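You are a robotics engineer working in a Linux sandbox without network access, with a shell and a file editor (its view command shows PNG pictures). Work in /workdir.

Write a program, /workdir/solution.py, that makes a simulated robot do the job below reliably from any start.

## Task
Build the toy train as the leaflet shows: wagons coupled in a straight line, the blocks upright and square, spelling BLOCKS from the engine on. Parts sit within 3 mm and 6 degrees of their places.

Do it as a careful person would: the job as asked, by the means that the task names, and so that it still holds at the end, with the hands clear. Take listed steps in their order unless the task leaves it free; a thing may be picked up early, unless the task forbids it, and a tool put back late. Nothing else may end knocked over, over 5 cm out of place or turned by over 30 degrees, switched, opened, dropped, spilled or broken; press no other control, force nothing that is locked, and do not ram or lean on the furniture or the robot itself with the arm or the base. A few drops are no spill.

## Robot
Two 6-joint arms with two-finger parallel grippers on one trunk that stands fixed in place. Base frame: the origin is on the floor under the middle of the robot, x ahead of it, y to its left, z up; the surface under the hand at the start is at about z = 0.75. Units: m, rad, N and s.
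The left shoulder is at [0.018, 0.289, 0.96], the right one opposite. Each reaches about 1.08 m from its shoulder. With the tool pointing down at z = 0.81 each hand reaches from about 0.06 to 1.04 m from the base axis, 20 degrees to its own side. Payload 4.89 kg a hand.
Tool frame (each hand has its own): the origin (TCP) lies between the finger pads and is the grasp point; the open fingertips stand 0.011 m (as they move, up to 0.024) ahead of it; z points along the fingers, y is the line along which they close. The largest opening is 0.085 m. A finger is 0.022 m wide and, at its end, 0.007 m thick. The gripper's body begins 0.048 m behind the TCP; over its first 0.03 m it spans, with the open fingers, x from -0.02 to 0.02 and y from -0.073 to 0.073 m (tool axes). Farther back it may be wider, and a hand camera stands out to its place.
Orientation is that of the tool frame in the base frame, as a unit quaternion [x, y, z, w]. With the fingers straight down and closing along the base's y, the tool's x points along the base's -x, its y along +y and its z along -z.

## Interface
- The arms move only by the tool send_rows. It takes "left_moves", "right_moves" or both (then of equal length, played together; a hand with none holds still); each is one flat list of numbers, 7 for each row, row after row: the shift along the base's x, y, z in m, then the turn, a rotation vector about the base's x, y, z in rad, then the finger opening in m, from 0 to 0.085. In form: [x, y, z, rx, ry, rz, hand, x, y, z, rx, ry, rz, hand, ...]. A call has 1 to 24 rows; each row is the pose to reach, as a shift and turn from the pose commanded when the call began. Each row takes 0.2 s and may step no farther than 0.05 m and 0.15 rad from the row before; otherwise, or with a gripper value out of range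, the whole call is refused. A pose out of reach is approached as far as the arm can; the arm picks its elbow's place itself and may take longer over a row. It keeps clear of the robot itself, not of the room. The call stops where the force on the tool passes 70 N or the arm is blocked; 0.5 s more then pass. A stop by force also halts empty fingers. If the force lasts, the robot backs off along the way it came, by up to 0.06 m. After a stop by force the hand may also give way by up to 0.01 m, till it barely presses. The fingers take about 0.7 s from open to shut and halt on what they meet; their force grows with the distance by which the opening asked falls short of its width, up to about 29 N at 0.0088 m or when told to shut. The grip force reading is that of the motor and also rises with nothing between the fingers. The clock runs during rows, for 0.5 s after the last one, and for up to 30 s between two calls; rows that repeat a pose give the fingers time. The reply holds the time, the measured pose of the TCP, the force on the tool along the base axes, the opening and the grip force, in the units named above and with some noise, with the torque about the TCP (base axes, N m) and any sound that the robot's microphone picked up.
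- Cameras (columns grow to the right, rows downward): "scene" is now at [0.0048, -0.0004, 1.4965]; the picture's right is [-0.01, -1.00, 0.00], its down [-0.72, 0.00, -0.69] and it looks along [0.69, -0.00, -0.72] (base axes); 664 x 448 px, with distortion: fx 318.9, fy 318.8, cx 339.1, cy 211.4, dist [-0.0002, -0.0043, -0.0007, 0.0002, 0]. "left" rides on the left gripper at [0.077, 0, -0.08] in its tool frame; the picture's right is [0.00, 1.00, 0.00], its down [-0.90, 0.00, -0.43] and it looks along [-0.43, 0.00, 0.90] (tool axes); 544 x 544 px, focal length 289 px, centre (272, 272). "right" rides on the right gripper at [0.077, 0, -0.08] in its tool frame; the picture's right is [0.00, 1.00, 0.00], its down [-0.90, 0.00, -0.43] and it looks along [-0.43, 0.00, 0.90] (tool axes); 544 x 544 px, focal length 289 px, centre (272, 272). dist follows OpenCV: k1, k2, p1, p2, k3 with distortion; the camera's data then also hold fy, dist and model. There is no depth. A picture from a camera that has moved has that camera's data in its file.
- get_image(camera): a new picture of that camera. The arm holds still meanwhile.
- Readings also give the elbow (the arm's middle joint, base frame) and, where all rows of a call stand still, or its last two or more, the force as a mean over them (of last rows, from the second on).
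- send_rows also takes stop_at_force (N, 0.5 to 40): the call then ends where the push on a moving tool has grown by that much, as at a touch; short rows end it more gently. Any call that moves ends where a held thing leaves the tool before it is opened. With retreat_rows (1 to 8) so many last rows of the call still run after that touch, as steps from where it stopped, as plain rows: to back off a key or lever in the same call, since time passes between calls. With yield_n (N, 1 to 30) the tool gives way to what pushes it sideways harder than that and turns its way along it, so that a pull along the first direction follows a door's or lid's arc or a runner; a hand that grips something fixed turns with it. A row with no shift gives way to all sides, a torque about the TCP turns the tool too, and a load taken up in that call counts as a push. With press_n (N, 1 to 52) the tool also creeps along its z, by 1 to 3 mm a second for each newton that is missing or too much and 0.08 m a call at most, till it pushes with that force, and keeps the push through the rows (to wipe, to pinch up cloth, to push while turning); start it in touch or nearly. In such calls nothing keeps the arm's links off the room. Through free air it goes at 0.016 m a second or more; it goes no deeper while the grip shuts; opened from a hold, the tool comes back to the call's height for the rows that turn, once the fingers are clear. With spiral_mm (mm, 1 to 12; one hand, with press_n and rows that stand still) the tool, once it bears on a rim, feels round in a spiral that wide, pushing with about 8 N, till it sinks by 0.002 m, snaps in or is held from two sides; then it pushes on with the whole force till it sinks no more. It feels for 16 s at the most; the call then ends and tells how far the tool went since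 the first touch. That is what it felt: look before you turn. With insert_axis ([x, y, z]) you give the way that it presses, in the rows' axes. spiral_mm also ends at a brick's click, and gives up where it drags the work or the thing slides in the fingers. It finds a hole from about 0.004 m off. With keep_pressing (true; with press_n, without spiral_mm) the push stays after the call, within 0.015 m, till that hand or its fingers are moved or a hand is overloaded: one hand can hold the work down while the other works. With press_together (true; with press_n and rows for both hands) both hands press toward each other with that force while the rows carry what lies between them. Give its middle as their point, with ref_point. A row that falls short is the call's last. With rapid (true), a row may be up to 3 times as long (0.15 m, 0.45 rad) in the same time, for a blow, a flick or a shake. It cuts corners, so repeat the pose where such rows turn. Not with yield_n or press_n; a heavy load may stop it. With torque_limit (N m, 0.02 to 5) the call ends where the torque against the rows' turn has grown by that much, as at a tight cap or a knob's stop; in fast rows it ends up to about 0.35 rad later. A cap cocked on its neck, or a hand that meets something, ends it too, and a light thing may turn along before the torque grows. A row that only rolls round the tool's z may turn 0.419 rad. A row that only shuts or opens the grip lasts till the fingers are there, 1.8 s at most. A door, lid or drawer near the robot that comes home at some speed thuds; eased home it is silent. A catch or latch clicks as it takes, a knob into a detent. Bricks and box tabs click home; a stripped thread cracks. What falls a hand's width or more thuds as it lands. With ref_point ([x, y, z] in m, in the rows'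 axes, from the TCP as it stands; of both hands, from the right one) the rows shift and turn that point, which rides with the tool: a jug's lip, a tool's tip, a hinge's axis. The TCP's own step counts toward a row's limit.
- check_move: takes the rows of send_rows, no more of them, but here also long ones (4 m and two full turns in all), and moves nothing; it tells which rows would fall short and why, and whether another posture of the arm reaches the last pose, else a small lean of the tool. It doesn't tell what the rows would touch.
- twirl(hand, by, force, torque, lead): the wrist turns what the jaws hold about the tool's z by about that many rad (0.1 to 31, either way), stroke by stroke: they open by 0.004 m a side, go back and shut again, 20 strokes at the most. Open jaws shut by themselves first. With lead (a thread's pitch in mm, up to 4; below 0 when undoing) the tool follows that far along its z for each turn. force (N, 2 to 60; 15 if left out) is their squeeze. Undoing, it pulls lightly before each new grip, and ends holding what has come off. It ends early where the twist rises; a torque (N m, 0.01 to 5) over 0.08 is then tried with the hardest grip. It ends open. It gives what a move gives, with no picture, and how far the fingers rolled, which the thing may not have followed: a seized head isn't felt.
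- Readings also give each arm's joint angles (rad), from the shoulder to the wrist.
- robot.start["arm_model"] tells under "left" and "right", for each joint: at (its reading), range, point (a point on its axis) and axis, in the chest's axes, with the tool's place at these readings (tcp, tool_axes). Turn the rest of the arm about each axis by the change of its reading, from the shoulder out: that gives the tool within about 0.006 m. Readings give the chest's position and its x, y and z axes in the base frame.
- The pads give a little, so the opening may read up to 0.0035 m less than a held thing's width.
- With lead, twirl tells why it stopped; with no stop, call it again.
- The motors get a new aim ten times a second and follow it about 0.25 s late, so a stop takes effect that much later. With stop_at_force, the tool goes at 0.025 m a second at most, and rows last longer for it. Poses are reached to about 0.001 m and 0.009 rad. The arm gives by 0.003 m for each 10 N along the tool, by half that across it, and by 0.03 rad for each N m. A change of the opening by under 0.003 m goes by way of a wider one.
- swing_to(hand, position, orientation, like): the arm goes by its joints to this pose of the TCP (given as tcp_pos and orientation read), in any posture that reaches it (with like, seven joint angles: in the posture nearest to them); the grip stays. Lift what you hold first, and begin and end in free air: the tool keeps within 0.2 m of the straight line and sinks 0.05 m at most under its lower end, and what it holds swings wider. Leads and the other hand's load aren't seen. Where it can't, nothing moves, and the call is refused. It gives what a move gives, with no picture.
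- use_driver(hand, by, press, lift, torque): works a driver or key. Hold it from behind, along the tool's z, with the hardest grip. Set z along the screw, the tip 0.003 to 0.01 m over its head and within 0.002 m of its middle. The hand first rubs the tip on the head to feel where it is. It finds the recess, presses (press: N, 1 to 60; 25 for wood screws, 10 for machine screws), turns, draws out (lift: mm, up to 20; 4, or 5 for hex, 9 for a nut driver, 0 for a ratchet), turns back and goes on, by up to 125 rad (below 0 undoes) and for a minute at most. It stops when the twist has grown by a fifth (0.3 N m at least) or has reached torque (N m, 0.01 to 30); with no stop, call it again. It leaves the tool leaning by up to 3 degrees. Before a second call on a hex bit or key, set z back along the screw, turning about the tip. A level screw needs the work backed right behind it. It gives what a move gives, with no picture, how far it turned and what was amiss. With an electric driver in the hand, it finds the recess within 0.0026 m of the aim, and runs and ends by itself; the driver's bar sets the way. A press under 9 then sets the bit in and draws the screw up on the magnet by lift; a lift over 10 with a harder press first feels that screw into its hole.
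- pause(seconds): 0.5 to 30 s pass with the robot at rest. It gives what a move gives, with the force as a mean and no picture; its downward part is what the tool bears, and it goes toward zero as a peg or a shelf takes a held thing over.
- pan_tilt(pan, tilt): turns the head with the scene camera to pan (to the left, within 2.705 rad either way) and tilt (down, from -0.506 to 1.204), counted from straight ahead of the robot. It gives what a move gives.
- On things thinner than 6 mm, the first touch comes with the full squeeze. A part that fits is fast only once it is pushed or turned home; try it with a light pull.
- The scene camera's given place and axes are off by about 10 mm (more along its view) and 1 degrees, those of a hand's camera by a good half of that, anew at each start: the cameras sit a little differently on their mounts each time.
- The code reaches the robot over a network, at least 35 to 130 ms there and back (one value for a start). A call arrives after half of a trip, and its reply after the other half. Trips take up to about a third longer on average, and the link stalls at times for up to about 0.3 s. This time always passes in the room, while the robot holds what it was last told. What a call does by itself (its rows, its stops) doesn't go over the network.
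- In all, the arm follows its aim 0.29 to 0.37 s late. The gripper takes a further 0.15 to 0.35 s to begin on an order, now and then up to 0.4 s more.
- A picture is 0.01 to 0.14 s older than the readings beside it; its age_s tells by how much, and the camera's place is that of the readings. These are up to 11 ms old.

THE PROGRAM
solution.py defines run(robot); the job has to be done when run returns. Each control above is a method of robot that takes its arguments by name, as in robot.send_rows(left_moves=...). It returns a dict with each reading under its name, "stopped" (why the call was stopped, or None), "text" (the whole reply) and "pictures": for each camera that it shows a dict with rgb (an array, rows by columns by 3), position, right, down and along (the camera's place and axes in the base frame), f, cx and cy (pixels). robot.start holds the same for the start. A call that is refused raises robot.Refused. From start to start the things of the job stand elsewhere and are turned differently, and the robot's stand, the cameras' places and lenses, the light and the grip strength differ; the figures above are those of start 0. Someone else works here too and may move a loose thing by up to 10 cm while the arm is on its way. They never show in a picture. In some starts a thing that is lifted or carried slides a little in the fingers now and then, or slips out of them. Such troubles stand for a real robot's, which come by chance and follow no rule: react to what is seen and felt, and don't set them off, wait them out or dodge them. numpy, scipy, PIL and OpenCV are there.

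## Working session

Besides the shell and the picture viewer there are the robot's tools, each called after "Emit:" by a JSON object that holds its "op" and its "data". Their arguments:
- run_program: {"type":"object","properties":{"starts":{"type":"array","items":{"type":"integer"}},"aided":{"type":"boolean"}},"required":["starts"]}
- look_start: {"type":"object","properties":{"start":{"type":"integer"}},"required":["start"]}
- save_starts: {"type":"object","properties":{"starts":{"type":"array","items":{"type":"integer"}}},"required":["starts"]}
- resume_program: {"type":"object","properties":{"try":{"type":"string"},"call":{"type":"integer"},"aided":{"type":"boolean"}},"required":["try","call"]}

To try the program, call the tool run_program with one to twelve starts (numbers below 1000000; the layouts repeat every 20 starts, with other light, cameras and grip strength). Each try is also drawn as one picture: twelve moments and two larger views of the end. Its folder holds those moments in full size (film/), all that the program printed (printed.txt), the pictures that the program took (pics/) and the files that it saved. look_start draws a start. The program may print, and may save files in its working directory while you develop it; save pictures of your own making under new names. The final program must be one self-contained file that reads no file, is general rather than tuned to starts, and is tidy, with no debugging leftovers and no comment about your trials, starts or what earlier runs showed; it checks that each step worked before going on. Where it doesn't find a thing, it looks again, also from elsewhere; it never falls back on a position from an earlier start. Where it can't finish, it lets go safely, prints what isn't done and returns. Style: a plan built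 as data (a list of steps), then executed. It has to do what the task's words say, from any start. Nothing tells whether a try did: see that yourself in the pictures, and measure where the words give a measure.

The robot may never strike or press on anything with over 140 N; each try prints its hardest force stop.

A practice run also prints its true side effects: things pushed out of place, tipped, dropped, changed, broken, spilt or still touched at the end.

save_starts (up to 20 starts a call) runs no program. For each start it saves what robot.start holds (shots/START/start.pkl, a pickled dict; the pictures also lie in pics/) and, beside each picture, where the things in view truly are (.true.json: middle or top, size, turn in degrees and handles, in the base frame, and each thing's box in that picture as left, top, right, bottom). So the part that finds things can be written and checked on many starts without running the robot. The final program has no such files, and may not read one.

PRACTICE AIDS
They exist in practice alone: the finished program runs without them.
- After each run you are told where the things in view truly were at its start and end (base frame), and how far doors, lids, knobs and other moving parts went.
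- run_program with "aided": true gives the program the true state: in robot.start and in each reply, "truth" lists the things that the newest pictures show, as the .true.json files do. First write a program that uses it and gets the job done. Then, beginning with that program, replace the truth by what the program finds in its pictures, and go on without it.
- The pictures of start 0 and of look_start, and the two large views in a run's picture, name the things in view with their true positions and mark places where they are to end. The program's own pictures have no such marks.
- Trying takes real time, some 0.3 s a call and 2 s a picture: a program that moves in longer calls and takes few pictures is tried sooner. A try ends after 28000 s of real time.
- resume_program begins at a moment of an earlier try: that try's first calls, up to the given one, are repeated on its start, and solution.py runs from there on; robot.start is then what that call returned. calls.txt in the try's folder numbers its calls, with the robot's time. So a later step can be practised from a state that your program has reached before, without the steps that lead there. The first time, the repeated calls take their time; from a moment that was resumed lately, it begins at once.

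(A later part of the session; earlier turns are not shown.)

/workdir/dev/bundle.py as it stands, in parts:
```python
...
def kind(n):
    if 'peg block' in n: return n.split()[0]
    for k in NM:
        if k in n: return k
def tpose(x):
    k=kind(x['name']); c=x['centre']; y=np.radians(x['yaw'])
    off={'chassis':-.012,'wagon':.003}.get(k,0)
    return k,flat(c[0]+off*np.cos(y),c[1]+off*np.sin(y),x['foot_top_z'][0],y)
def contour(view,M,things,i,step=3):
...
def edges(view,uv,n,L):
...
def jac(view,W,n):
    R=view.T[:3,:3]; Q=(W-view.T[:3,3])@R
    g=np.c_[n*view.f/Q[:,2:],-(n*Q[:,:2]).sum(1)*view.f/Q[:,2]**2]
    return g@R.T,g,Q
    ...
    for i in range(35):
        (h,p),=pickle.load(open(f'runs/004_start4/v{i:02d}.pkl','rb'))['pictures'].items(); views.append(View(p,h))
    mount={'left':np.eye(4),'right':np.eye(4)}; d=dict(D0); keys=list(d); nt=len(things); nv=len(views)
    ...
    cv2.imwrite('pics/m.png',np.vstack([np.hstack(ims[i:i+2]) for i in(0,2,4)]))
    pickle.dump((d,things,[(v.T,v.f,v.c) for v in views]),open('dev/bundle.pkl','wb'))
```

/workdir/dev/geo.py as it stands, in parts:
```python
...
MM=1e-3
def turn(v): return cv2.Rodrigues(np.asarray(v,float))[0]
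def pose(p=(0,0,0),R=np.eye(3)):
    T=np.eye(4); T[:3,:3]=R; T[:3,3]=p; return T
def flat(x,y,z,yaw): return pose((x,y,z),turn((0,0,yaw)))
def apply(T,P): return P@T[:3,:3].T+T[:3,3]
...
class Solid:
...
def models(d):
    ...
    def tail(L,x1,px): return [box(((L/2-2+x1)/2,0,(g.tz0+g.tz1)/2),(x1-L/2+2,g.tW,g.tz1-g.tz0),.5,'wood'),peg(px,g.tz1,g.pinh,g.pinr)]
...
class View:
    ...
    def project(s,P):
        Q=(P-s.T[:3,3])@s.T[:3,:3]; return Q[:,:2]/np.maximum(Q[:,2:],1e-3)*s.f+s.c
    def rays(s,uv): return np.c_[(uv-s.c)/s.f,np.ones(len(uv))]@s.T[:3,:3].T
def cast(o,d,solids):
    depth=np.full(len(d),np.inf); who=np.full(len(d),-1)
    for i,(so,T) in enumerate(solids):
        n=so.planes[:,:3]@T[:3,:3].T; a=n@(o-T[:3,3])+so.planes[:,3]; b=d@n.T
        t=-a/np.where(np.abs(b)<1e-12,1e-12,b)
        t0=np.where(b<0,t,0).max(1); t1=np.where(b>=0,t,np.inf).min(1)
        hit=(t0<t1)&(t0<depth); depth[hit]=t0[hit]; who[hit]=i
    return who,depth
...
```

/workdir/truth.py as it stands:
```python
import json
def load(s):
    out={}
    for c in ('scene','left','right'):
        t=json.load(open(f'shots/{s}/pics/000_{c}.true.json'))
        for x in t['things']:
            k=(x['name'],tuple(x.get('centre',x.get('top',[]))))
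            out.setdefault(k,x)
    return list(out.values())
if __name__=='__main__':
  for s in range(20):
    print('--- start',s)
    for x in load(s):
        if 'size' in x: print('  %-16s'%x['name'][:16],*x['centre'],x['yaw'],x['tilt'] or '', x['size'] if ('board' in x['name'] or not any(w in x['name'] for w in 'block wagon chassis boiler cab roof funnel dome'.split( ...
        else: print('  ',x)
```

View /workdir/pics/m.png

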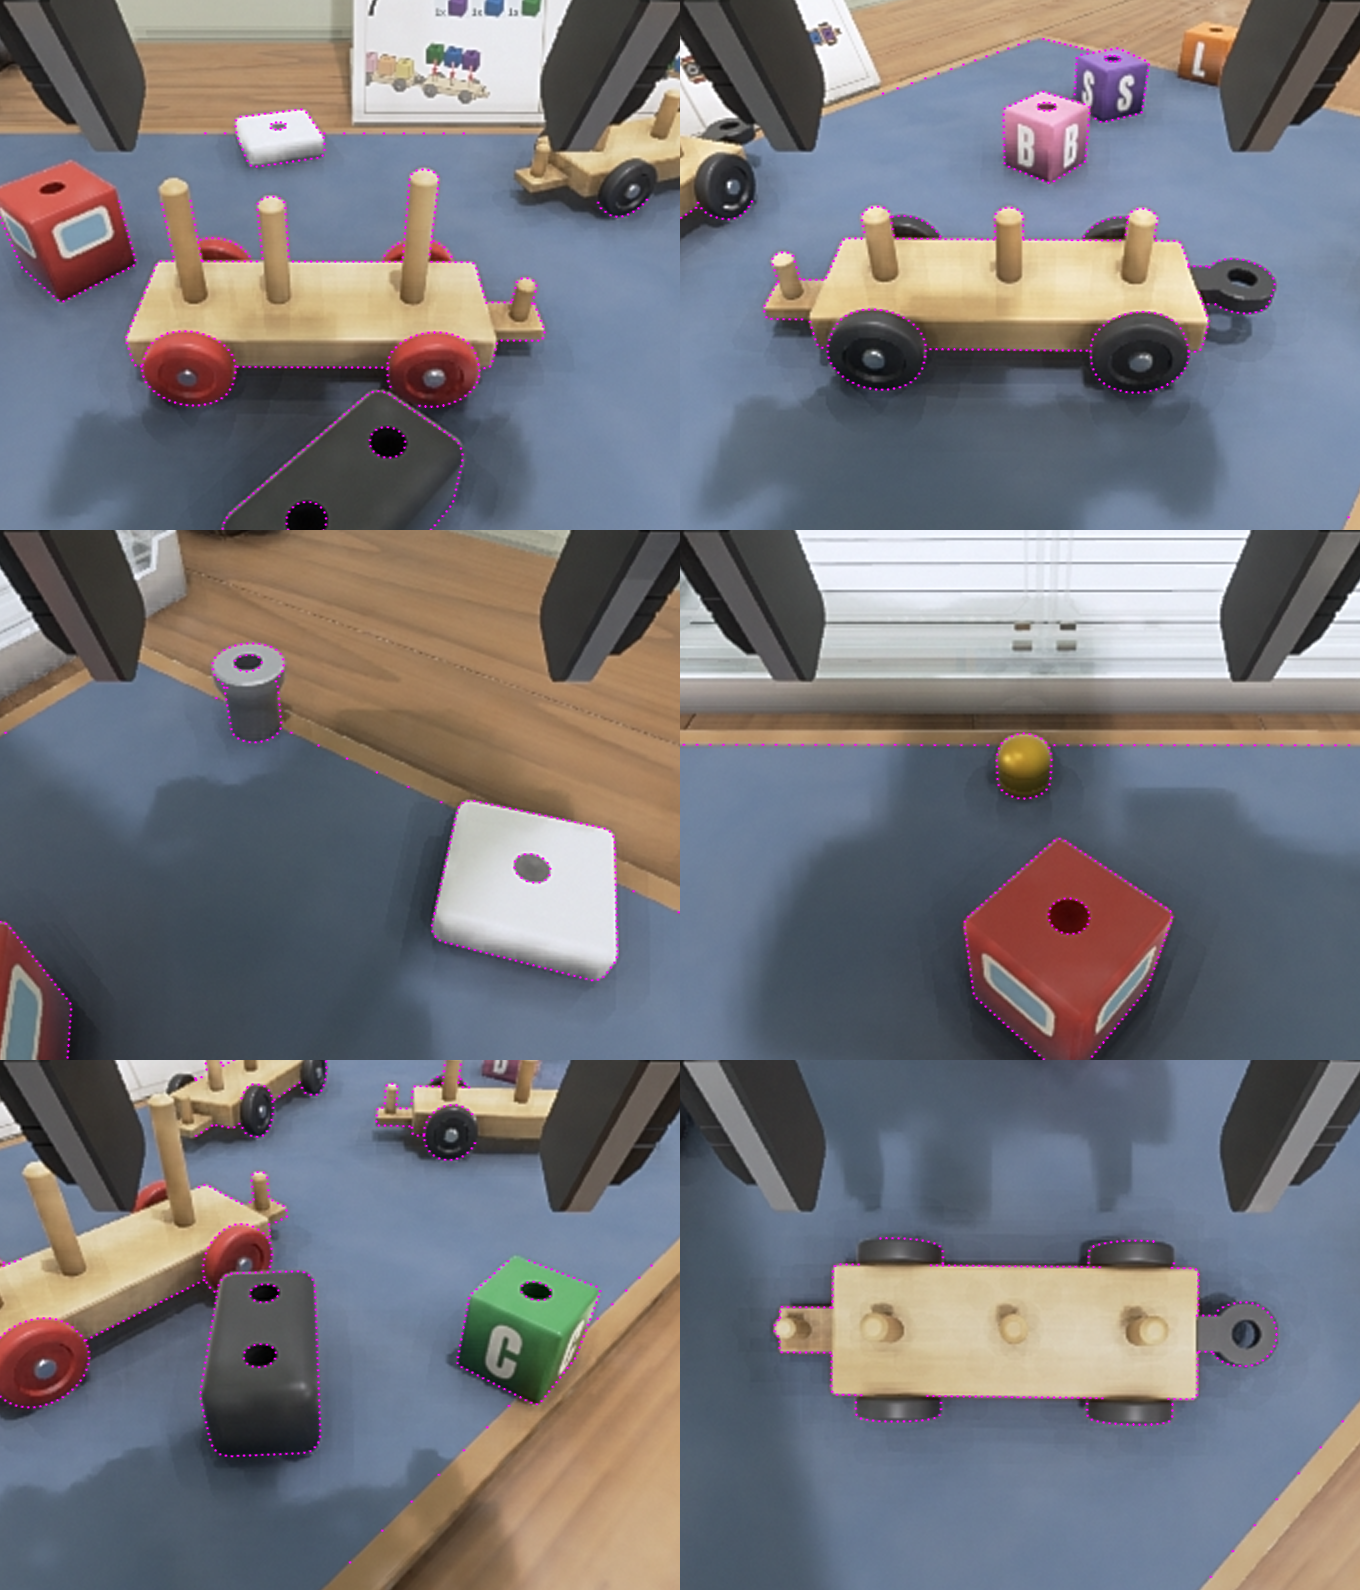

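```bash
cd /workdir; cat > dev/colstat.py <<'E'
import sys; sys.path.insert(0,'/workdir/dev')
from bundle import *
d,things4,cams=pickle.load(open('dev/bundle.pkl','rb')); M=models(d)
def fitcam(v,things):
    for L in (14,14,14,10,10,6,6,4,3,2,2):
        H=np.eye(6)*.02;b=np.zeros(6);rs=[]
        for i,(k,T) in enumerate(things):
            J,P,uv,n=contour(v,M,things,i,5)
            if len(J)<5: continue
            r,w=edges(v,uv,n,L); gw,gc,Q=jac(v,apply(T,P),n); w=w/(1+(r/(L/1.5))**2)**2
            A=np.c_[-gc,-np.cross(Q,gc)]*MM; H+=A.T@(A*w[:,None]); b+=A.T@(w*r); rs.append(r)
        x=np.linalg.solve(H,b)*MM*(1.6 if L>5 else 1); v.T=v.T@pose(x[:3],turn(x[3:]))
    return np.median(abs(np.concatenate(rs)))
def labels(v,things,board):
    g=np.mgrid[0:544,0:330].reshape(2,-1).T.astype(float); lab=np.full((544,544),'',dtype='U8')
    D=v.rays(g); o=v.T[:3,3]; P=o+D*((.759-o[2])/np.minimum(D[:,2],-1e-3))[:,None]
    out=np.full(len(g),'',dtype='U8'); q=P[:,:2]-board
    out[(abs(q[:,0])<.165)&(abs(q[:,1])<.405)]='mat'; out[(q[:,0]<-.24)&(q[:,0]>-.4)&(abs(q[:,1])<.5)]='table'
    for k,T in things:
        uv=v.project(apply(T,np.vstack([s.verts for s in M[k]]))); m=((g>uv.min(0)-2)&(g<uv.max(0)+2)).all(1)
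        if not m.any(): continue
        who,dep=cast(o,D[m],[(s,T) for s in M[k]]); mats=np.array([s.mat if not(s.mat=='black' and k=='wagon') else 'tyre' for s in M[k]]+[''])
        out[m]=np.where(who>=0,mats[who],out[m])
    lab[:330]=out.reshape(544,330).T
    return lab
data=[]
for s in range(20):
    tr=[x for x in truth.load(s) if 'size' in x and kind(x['name'])!='board']
    th=[tpose(x) for x in tr if x['tilt']==0]
    door=[x for x in truth.load(s) if 'left door' in x['name']]
    board=np.array(door[0]['centre'][:2])+[.05,-.477] if door else np.array([.78,.01])
    st=pickle.load(open(f'shots/{s}/start.pkl','rb'))
    for h in('left','right'):
        v=View(st['pictures'][h],h); e=fitcam(v,th)
        if e>.6: print(s,h,'bad',e); continue
        lab=labels(v,th,board); rec={}
        for m in set(lab.ravel())-{''}:
            k=cv2.erode((lab==m).astype(np.uint8),np.ones((3,3),np.uint8))>0
            if k.sum()>8: rec[m]=cv2.GaussianBlur(v.im,(0,0),.7)[k][::1+k.sum()//3000]
        data.append((s,h,rec)); print(s,h,round(e,2),np.median(rec['mat'],0).round(),np.median(rec.get('table',[[0]]),0).round(),flush=True)
pickle.dump(data,open('dev/col.pkl','wb'))
E
export OMP_NUM_THREADS=1 OPENBLAS_NUM_THREADS=1; time python3 dev/colstat.py | paste - - ; python3 -c "import matplotlib; print(matplotlib.__version__)"
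```

```text
0 left 0.14 [ 77.  92. 106.] [131. 106.  76.]	0 right 0.16 [ 81.  96. 110.] [135. 111.  85.]
1 left 0.2 [ 96. 115. 123.] [170. 142. 112.]	1 right 0.26 [126. 141. 142.] [205. 167. 129.]
2 left 0.17 [ 72.  90. 112.] [0.]	2 right 0.16 [109. 122. 144.] [201. 158. 125.]
3 left 0.25 [103. 123. 143.] [175. 146. 117.]	3 right 0.19 [100. 114. 130.] [164. 129.  96.]
4 left 0.25 [103. 119. 140.] [184. 149. 117.]	4 right 0.23 [101. 114. 126.] [184. 150. 111.]
5 left 0.32 [108. 121. 130.] [178. 140. 103.]	5 right 0.32 [ 80.  96. 109.] [0.]
6 left 0.2 [115. 126. 137.] [203. 155. 112.]	6 right 0.16 [ 93. 107. 118.] [166. 131.  95.]
7 left 0.22 [ 85.  99. 115.] [157. 128.  99.]	7 right 0.2 [ 87.  93. 105.] [161. 120.  87.]
8 left 0.2 [103. 115. 125.] [178. 141. 103.]	8 right 0.14 [125. 137. 147.] [213. 173. 125.]
9 left 0.32 [ 82.  94. 109.] [155. 125.  98.]	9 right 0.2 [ 90. 105. 126.] [152. 124.  99.]
10 left 0.27 [67. 74. 82.] [0.]	10 right 0.12 [ 94. 100. 109.] [159. 116.  83.]
11 left 0.34 [107. 114. 128.] [186. 138. 103.]	11 right 0.15 [109. 119. 135.] [191. 145. 109.]
12 left 0.22 [ 93. 100. 113.] [163. 121.  91.]	12 right 0.21 [115. 130. 151.] [197. 157. 123.]
13 left 0.1 [74. 85. 99.] [124. 100.  80.]	13 right 0.12 [ 92. 108. 126.] [157. 127. 101.]
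14 left 0.29 [ 87.  99. 113.] [157. 123.  92.]	14 right 0.23 [ 80.  91. 104.] [145. 115.  87.]
15 left 0.18 [ 78.  91. 105.] [145. 118.  90.]	15 right 0.17 [ 89. 105. 121.] [163. 135. 103.]
16 left 0.22 [76. 86. 94.] [144. 113.  79.]	16 right 0.3 [ 93. 103. 111.] [164. 127.  91.]
17 left 0.19 [ 72.  90. 108.] [0.]	17 right 0.29 [ 85.  99. 118.] [151. 123.  96.]
18 left 0.23 [ 89.  99. 111.] [0.]	18 right 0.29 [ 99. 120. 140.] [0.]
19 left 0.18 [ 82.  94. 106.] [148. 123.  97.]	19 right 0.19 [112. 119. 129.] [199. 150. 109.]
real	0m56.481s
user	0m54.013s
sys	0m1.707s
Traceback (most recent call last):
  File "<string>", line 1, in <module>
    import matplotlib; print(matplotlib.__version__)
    ^^^^^^^^^^^^^^^^^
ModuleNotFoundError: No module named 'matplotlib'
```

```bash
cd /workdir; cat > dev/faces.py <<'E'
import sys; sys.path.insert(0,'/workdir/dev')
from bundle import *
d,things,cams=pickle.load(open('dev/bundle.pkl','rb')); M=models(d)
views=[]
for i in range(35):
    (h,p),=pickle.load(open(f'runs/004_start4/v{i:02d}.pkl','rb'))['pictures'].items(); v=View(p,h); v.T,v.f,v.c=cams[i]; views.append(v)
out=[];S=8
allso=[(so,T) for k,T in things if k!='board' for so in M[k]]
faces={}
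for k,T in things:
    if k in('pink','orange','yellow','green','blue','purple','cab'):
        hw=.021 if k=='cab' else .018; H=.046 if k=='cab' else .036
        a,z=np.meshgrid((np.arange(48*S)+.5)/S-24,47-(np.arange(48*S)+.5)/S); c=[]
        for q in range(4):
            F=T@flat(0,0,0,q*np.pi/2); P=apply(F,np.c_[np.full(a.size,hw),a.ravel()*MM,z.ravel()*MM])
            for v in views:
                cen=apply(F,np.array([[hw,0,H/2]])); uv=v.project(cen)[0]; e=v.T[:3,3]-cen[0]; w=e@F[:3,0]/np.linalg.norm(e)**2
                if w>0 and 30<uv[0]<514 and 30<uv[1]<305 and (cen[0]-v.T[:3,3])@v.T[:3,2]>.1:
                    uv=v.project(P).astype(np.float32).reshape(48*S,48*S,2); c.append((w,cv2.remap(v.rgb,uv[...,0],uv[...,1],cv2.INTER_CUBIC)))
        c.sort(key=lambda x:-x[0]); im=np.mean([x[1] for x in c[:3]],0).astype(np.uint8); faces[k]=im.copy()
        for t in range(0,48,4):
            cv2.line(im,(t*S,0),(t*S,10),(0,255,0)); cv2.line(im,(0,(47-t)*S),(10,(47-t)*S),(0,255,0))
        out.append(im[...,::-1])
k,T=things[2]; v=views[20]; a,b=np.meshgrid((np.arange(384)+.5)/12-16,(np.arange(384)+.5)/12-16)
uv=v.project(apply(T,np.c_[a.ravel()-88,b.ravel(),np.full(a.size,28)]*MM)).astype(np.float32).reshape(384,384,2)
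im=cv2.remap(v.rgb,uv[...,0],uv[...,1],cv2.INTER_CUBIC)[...,::-1].copy(); im=cv2.convertScaleAbs(im,alpha=2)
for r in(5.5,12): cv2.circle(im,(192,192),int(r*12),(0,255,0))
out.append(im)
cv2.imwrite('pics/m.png',np.vstack([np.hstack(out[:4]),np.hstack(out[4:8])])); pickle.dump(faces,open('dev/faces.pkl','wb'))
E
python3 dev/faces.py
```

```text
(no output)
```

View /workdir/pics/m.png

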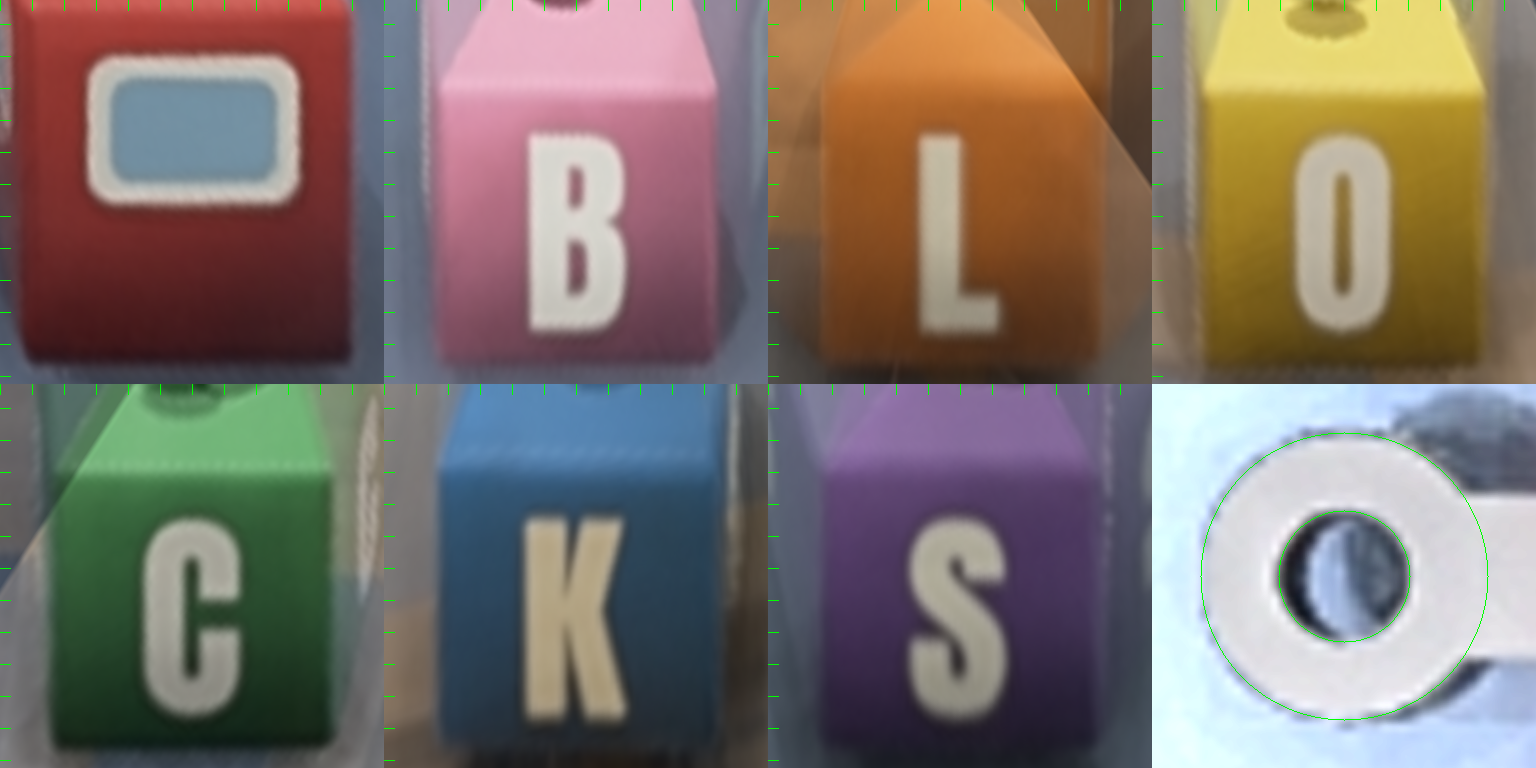

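```bash
cd /workdir; cat > dev/colplot.py <<'E'
import pickle,numpy as np,cv2
data=pickle.load(open('dev/col.pkl','rb'))
im=np.full((800,1600,3),255,np.uint8)
rng=np.random.default_rng(0)
col=dict(mat=(200,150,100),table=(40,70,120),wood=(120,200,230),red=(0,0,255),tyre=(120,0,0),black=(0,0,0),white=(200,200,200),grey=(110,110,110),gold=(0,130,150),pink=(200,130,255),orange=(0,130,255),yellow=(0,240,240),green=(0,170,0),blue=(255,80,0),purple=(170,0,130))
for s,h,rec in data:
    ref=np.log(np.median(rec['mat'],0)+10)
    for m,px in rec.items():
        if m not in col: continue
        l=np.log(px[rng.integers(len(px),size=60)]+10)-ref
        u=l[:,0]-l[:,1]; v=l[:,2]-l[:,1]; L=l.mean(1)
        for a,b,c in zip(u,v,L):
            cv2.circle(im,(int(280+a*380),int(250-b*350)),1,col[m],-1); cv2.circle(im,(int(1300+(b-a)*280),int(350-c*300)),1,col[m],-1)
cv2.imwrite('pics/m.png',im)
E
python3 dev/colplot.py
```

```text
(no output)
```

View /workdir/pics/m.png

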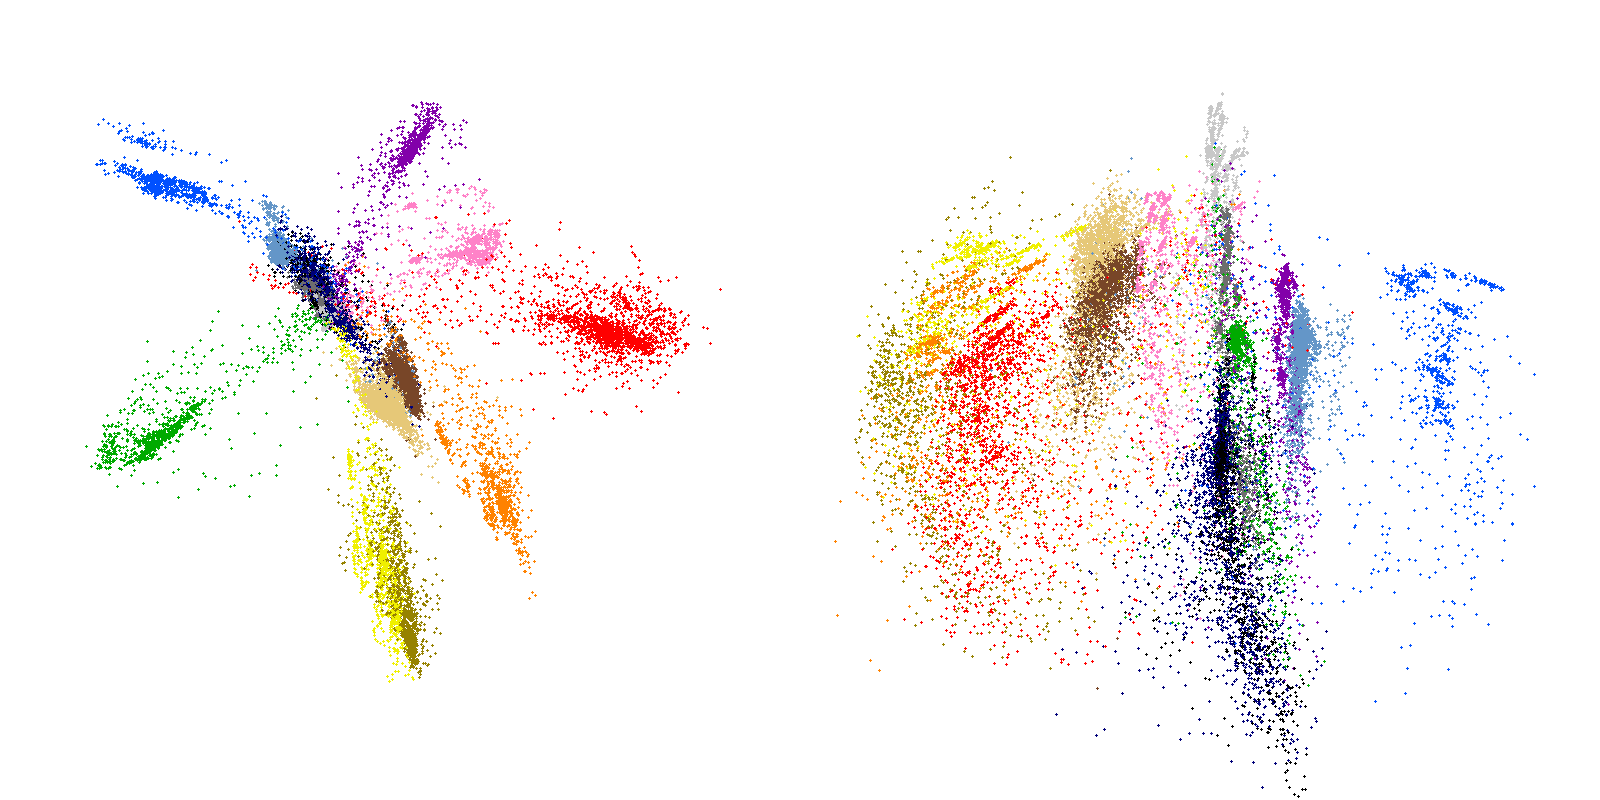

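```bash
mkdir -p /workdir/src && cd /workdir/src; cat > a_geometry.py <<'E'
"""Build the toy train of the leaflet on the work board.

The hand cameras are calibrated on the board, the parts are found by fitting their shapes to
the pictures, and then the steps of PLAN are carried out and checked one by one.
Poses are 4 x 4 matrices in the base frame and in metres; shapes are written in millimetres.
"""
import itertools
from dataclasses import dataclass
from functools import lru_cache

import cv2
import numpy as np
from scipy.spatial import ConvexHull
from scipy.spatial.transform import Rotation

MM = 1e-3
DEG = np.pi / 180
UP = np.array([0.0, 0.0, 1.0])


# ---------------------------------------------------------------- poses

def turn(rotvec):
    return cv2.Rodrigues(np.asarray(rotvec, float))[0]


def rotvec_of(R):
    return Rotation.from_matrix(R).as_rotvec()


def pose(p=(0, 0, 0), R=np.eye(3)):
    T = np.eye(4)
    T[:3, :3], T[:3, 3] = R, p
    return T


def level(x, y, z, yaw=0.0):
    return pose((x, y, z), turn((0, 0, yaw)))


def inverse(T):
    return pose(-T[:3, :3].T @ T[:3, 3], T[:3, :3].T)


def apply(T, points):
    return np.asarray(points) @ T[:3, :3].T + T[:3, 3]


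def shifted(T, shift):
    return pose(T[:3, 3] + shift, T[:3, :3])


def turned_about(T, point, R):
    return pose(point + R @ (T[:3, 3] - point), R @ T[:3, :3])


def unit(v):
    return v / np.maximum(np.linalg.norm(v, axis=-1, keepdims=True), 1e-12)


def angle_between(a, b):
    return float(np.arccos(np.clip(np.dot(a, b), -1, 1)))


def swing(a, b):
    """The shortest rotation vector that takes direction a to direction b."""
    return unit(np.cross(a, b)) * angle_between(a, b)


def yaw_of(T):
    return float(np.arctan2(T[1, 0], T[0, 0]))


def wrapped(angle, period=2 * np.pi):
    return (angle + period / 2) % period - period / 2


def grid(*axes):
    return np.stack(np.meshgrid(*axes, indexing="ij"), -1).reshape(-1, len(axes))


# ---------------------------------------------------------------- shapes

SIGNS = grid(*[(-1.0, 1.0)] * 3)
OCTANT = unit(np.array([(a, b, 4.0 - a - b) for a in range(5) for b in range(5 - a)]))


class Solid:
    """A convex piece of one paint: fine vertices for outlines, a few planes for rays and gaps."""

    def __init__(self, fine, coarse, paint):
        self.vertices, self.paint = fine * MM, paint
        self.planes = np.unique(ConvexHull(coarse * MM).equations.round(6), axis=0)
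        self.centre = (self.vertices.min(0) + self.vertices.max(0)) / 2
        self.radius = np.linalg.norm(coarse * MM - self.centre, axis=1).max()

    def distance(self, points):
        return (points @ self.planes[:, :3].T + self.planes[:, 3]).max(1)


def box(centre, size, rounding, paint):
    half = np.array(size) / 2
    fine = (SIGNS[:, None] * (half - rounding + rounding * OCTANT)).reshape(-1, 3)
    coarse = SIGNS * (half - 0.1 * rounding)
    if rounding > 3:
        coarse = (SIGNS[:, None] * (half - 0.6 * rounding * (1 - np.eye(3)))).reshape(-1, 3)
    return Solid(fine + centre, coarse + centre, paint)


def rod(centre, profile, paint, axis=2):
    """A body of revolution from its (radius, height) profile."""
    def rings(count):
        a = np.arange(count) * 2 * np.pi / count
        points = np.vstack([np.c_[r * np.cos(a), r * np.sin(a), 0 * a + h] for r, h in profile])
        return np.roll(points, axis - 2, axis=1) + centre
    return Solid(rings(32), rings(12), paint)


def hole(x, z, side=1):
    return rod((x, 0, z), [(5.4, -0.5 * side), (5.4, 0.05 * side)], "hole")


def bore(x, height):
    return [hole(x, height), hole(x, 0, -1)]


def peg(x, foot, top, radius=5.0):
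    return rod((x, 0, 0), [(radius, foot), (radius, top - 2), (radius - 1.6, top)], "wood")


def running_gear(paint):
    tyre = [(15.2, -4.5), (17, -2.7), (17, 2.7), (15.2, 4.5)]
    wheels = [rod((x, y, 17), tyre, paint, axis=1) for x in (-46, 46) for y in (-30, 30)]
    return [box((0, 0, 20), (140, 50, 16), 2, "wood"), *wheels,
            box((81, 0, 15), (26, 18, 6), 0.5, "wood"), peg(85, 18, 36, 4.0)]


LYING = turn((np.pi / 2, 0, 0))
ON_END = turn((0, np.pi / 2, 0))
INVERTED = turn((np.pi, 0, 0))


@dataclass(eq=False)
class Shape:
    """A kind of part. Its origin is the middle of its underside; x points to the train's tail."""
    solids: list
    size: tuple                 # of the body that the fingers take, mm
    middle: float               # height of that body's middle, mm
    reach_in: float             # how far the fingertips go past the middle, mm
    symmetry: int               # equal turns about z; 0 for a round part
    rests: tuple = ()           # the ways it can lie, other than upright
    two_sided: bool = False     # top and bottom are alike
    marking: str = ""           # key of MARKINGS for the picture on its four sides

    def __post_init__(self):
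        self.vertices = np.vstack([s.vertices for s in self.solids])
        self.centre = np.array([0, 0, self.middle * MM])
        self.radius = np.linalg.norm(self.vertices - self.centre, axis=1).max()
        self.height = self.vertices[:, 2].max()
        self.is_vehicle = self.symmetry == 1
        samples = grid(*[np.linspace(a, b, int((b - a) / 0.006) + 2)
                         for a, b in zip(self.vertices.min(0), self.vertices.max(0))])
        depth = np.min([s.distance(samples) for s in self.solids], axis=0)
        self.skin = samples[np.abs(depth + 0.002) < 0.0035]


def block(paint, letter):
    return Shape([box((0, 0, 18), (36, 36, 36), 2, paint), *bore(0, 36)], (36, 36, 36), 18, 8, 4,
                 two_sided=letter == "O", marking=letter)


WAGON = Shape([*running_gear("black"), peg(-47, 28, 56), peg(0, 28, 56), peg(47, 28, 56),
               rod((-88, 0, 0), [(12, 20), (12, 28)], "black"),
               box((-74, 0, 24), (8, 14, 8), 0.3, "black")], (140, 50, 16), 20, 9, 1)
SHAPES = {
    "chassis": Shape([*running_gear("red"), peg(-48, 28, 80), peg(-14, 28, 73), peg(40, 28, 84)],
                     (140, 50, 16), 20, 7, 1),
    "wagon 1": WAGON,
    "wagon 2": WAGON,
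    "block B": block("pink", "B"),
    "block L": block("orange", "L"),
    "block O": block("yellow", "O"),
    "block C": block("green", "C"),
    "block K": block("blue", "K"),
    "block S": block("purple", "S"),
    "cab": Shape([box((0, 0, 23), (42, 42, 46), 2.3, "red"), *bore(0, 46)], (42, 42, 46), 23, 9, 4,
                 (LYING,), marking="window"),
    "boiler": Shape([box((0, 0, 17), (69.6, 38, 34), 6, "black"), *bore(-17, 34), *bore(17, 34)],
                    (70, 38, 34), 17, 7, 2, (LYING, ON_END), two_sided=True),
    "roof": Shape([box((0, 0, 8), (52, 52, 16), 4, "white"), *bore(0, 16)], (52, 52, 16), 8, 5, 4,
                  (LYING,), two_sided=True),
    "funnel": Shape([rod((0, 0, 0), [(11, 0), (11, 26)], "grey"),
                     rod((0, 0, 0), [(11, 24.8), (14, 30), (14, 32)], "grey"), *bore(0, 32)],
                    (28, 28, 32), 16, 7, 0, (turn((84 * DEG, 0, 0)), INVERTED)),
    "dome": Shape([rod((0, 0, 0), [(11.5, 0), (12, 0.5), (12, 13.6), (11.4, 16.7), (9.6, 19.4),
                                   (7, 21.2), (3.9, 21.8)], "yellow"), hole(0, 0, -1)],
                  (24, 24, 22), 11, 8, 0, (LYING, INVERTED)),
}
BOARD = Shape([box((0, 0, -0.2), (376, 856, 0.4), 0.01, "board")], (400, 880, 9), 0, 0, 2)
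BOARD_HALF = np.array(BOARD.size[:2]) * MM / 2
BOARD_THICKNESS = BOARD.size[2] * MM
PIN = np.array([85, 0, 36]) * MM
RING = np.array([-88, 0, 20]) * MM


# ---------------------------------------------------------------- the hand

CAMERA = pose((0.077, 0, -0.08), np.array([[0, -0.9026, -0.4305], [1, 0, 0], [0, -0.4305, 0.9026]]))
MAX_OPENING = 0.085


def fingertip(opening):
    """How far the fingertips stand ahead of the TCP."""
    return np.sqrt(0.0572 ** 2 - (opening / 2 - 0.0049) ** 2) - 0.0321


def bar(a, b, thickness, width):
    """A finger link between two (y, z) joints of the tool frame."""
    rim = np.array([(np.cos(t), np.sin(t)) for t in np.arange(8) * np.pi / 4]) * thickness / 2
    side = np.vstack([np.add(a, rim), np.add(b, rim)])
    points = np.vstack([np.c_[np.full(len(side), x), side] for x in (-width / 2, width / 2)])
    return Solid(points, points, "hand")


@lru_cache(maxsize=None)
def gripper(opening_mm):
    """The solids of the hand in the tool frame, and points spread over their faces."""
    half, tip = opening_mm / 2, fingertip(opening_mm * MM) / MM
    lean = np.arcsin((half - 4.9) / 57.2) + 60 * DEG
    solids = [box((0, 0, -64), (40, 30, 24), 0.1, "hand"),
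              rod((0, 0, 0), [(38, -150), (38, -84), (24, -64)], "hand"),
              box((-43, 0, -103), (26, 36, 42), 0.1, "hand")]
    for s in (-1, 1):
        inner, outer = (s * (half + 7.8), tip - 44.8), (s * (half + 25.7), tip - 51.3)
        knuckle = (s * (30.6 + 32.1 * np.sin(lean)), -83.4 + 32.1 * np.cos(lean))
        solids += [box((0, s * (half + 3.7), tip - 19), (22, 7.4, 38), 0.1, "hand"),
                   bar((s * (half + 6), tip - 10), (s * (half + 9), tip - 42), 10, 15),
                   bar(inner, outer, 13, 17), bar((s * 12.7, -76.9), inner, 13, 39),
                   bar(knuckle, outer, 13, 28), bar((s * 30.6, -83.4), knuckle, 16, 28)]
    points = []
    for solid in solids + [box((80, 0, -90), (44, 34, 40), 0.1, "hand")]:
        low, high = solid.vertices.min(0), solid.vertices.max(0)
        step = 0.005 if high[2] > -0.025 else 0.009
        samples = grid(*[np.linspace(a, b, int((b - a) / step) + 2) for a, b in zip(low, high)])
        points.append(samples[np.abs(solid.distance(samples) + 0.001) < 0.002])
    return solids, np.vstack(points)
E
cd /workdir; cat > dev/t1.py <<'E'
exec(open('/workdir/src/a_geometry.py').read())
import pickle,sys
sys.path.insert(0,'/workdir/dev'); import geo
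d,things,cams=pickle.load(open('dev/bundle.pkl','rb'))
def V(n):
    (h,p),=pickle.load(open(f'runs/004_start4/{n}.pkl','rb'))['pictures'].items(); v=geo.View(p,h)
    i=0 if h=='left' else 34; (h0,p0),=pickle.load(open(f'runs/004_start4/v{i:02d}.pkl','rb'))['pictures'].items()
    v.T=v.given@inverse(geo.View(p0,h).given)@cams[i][0]; return v
ims=[]
for n,w in(('f85',85),('f50',50),('f20',20),('g85',85),('g50',50),('gside',20)):
    v=V(n); tool=V('f%d'%w).given@inverse(CAMERA)
    if n=='gside': tool=pose((.5,.12,1.0),np.diag([-1.,1,-1]))
    z=1 if n[0]=='f' else 3
    im=cv2.convertScaleAbs(cv2.resize(v.rgb[...,::-1],None,fx=z,fy=z,interpolation=cv2.INTER_CUBIC),alpha=1.5)
    so,pts=gripper(w); print(len(pts))
    for s in so:
        W=apply(tool,s.vertices)
        if ((W-v.T[:3,3])@v.T[:3,2]).min()<.005: continue
        cv2.polylines(im,[cv2.convexHull((v.project(W)*z+(z-1)/2).round().astype(np.int32))],True,(0,255,0))
    if z==3:
        for p in v.project(apply(tool,pts[-100:])): cv2.circle(im,tuple((p*3+1).astype(int)),1,(0,0,255))
        im=im[600:1144,540:1084]
    ims.append(im[::-1,::-1])
cv2.imwrite('pics/m.png',np.vstack([np.hstack(ims[:3]),np.hstack(ims[3:])]))
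v=V('v04'); 
for n in ('l0',):
    p=pickle.load(open(f'runs/003_start4/{n}.pkl','rb'))['pictures']['left']; a=geo.View(p,'left'); a.T=a.given@inverse(v.given)@v.T
    o=a.T[:3,3]
    for uv in [(310,836),(1033,840)]:
        r=a.rays(np.array([[543-uv[0]/2,543-uv[1]/2]]))[0]; q=o+r*(.75-o[2])/r[2]; print('foot',q-[.6422,.0105,0])
    A,B=[a.rays(np.array([[543-u/2,543-w/2]]))[0] for u,w in((345,348),(982,346))]
    for t in(.26,.28,.3,.32,.34): print(t,np.linalg.norm(A-B)*t,o+A*t-[.6422,.0105,0])
for k,s in SHAPES.items(): print(k,len(s.skin),end=' ')
E
python3 dev/t1.py
```

```text
1400
2116
2184
1400
2116
2184
foot [0.2197469  0.16102822 0.75      ]
foot [ 0.21889445 -0.26355055  0.75      ]
0.26 0.2865412047136998 [0.2421291 0.1117108 1.0226389]
0.28 0.3085828358455229 [0.26315309 0.1187051  1.02139868]
0.3 0.3306244669773459 [0.28417707 0.12569941 1.02015845]
0.32 0.352666098109169 [0.30520106 0.13269371 1.01891823]
0.34 0.37470772924099205 [0.32622505 0.13968802 1.017678  ]
chassis 1274 wagon 1 1271 wagon 2 1271 block B 448 block L 448 block O 448 block C 448 block K 448 block S 448 cab 604 boiler 412 roof 320 funnel 112 dome 104 
```

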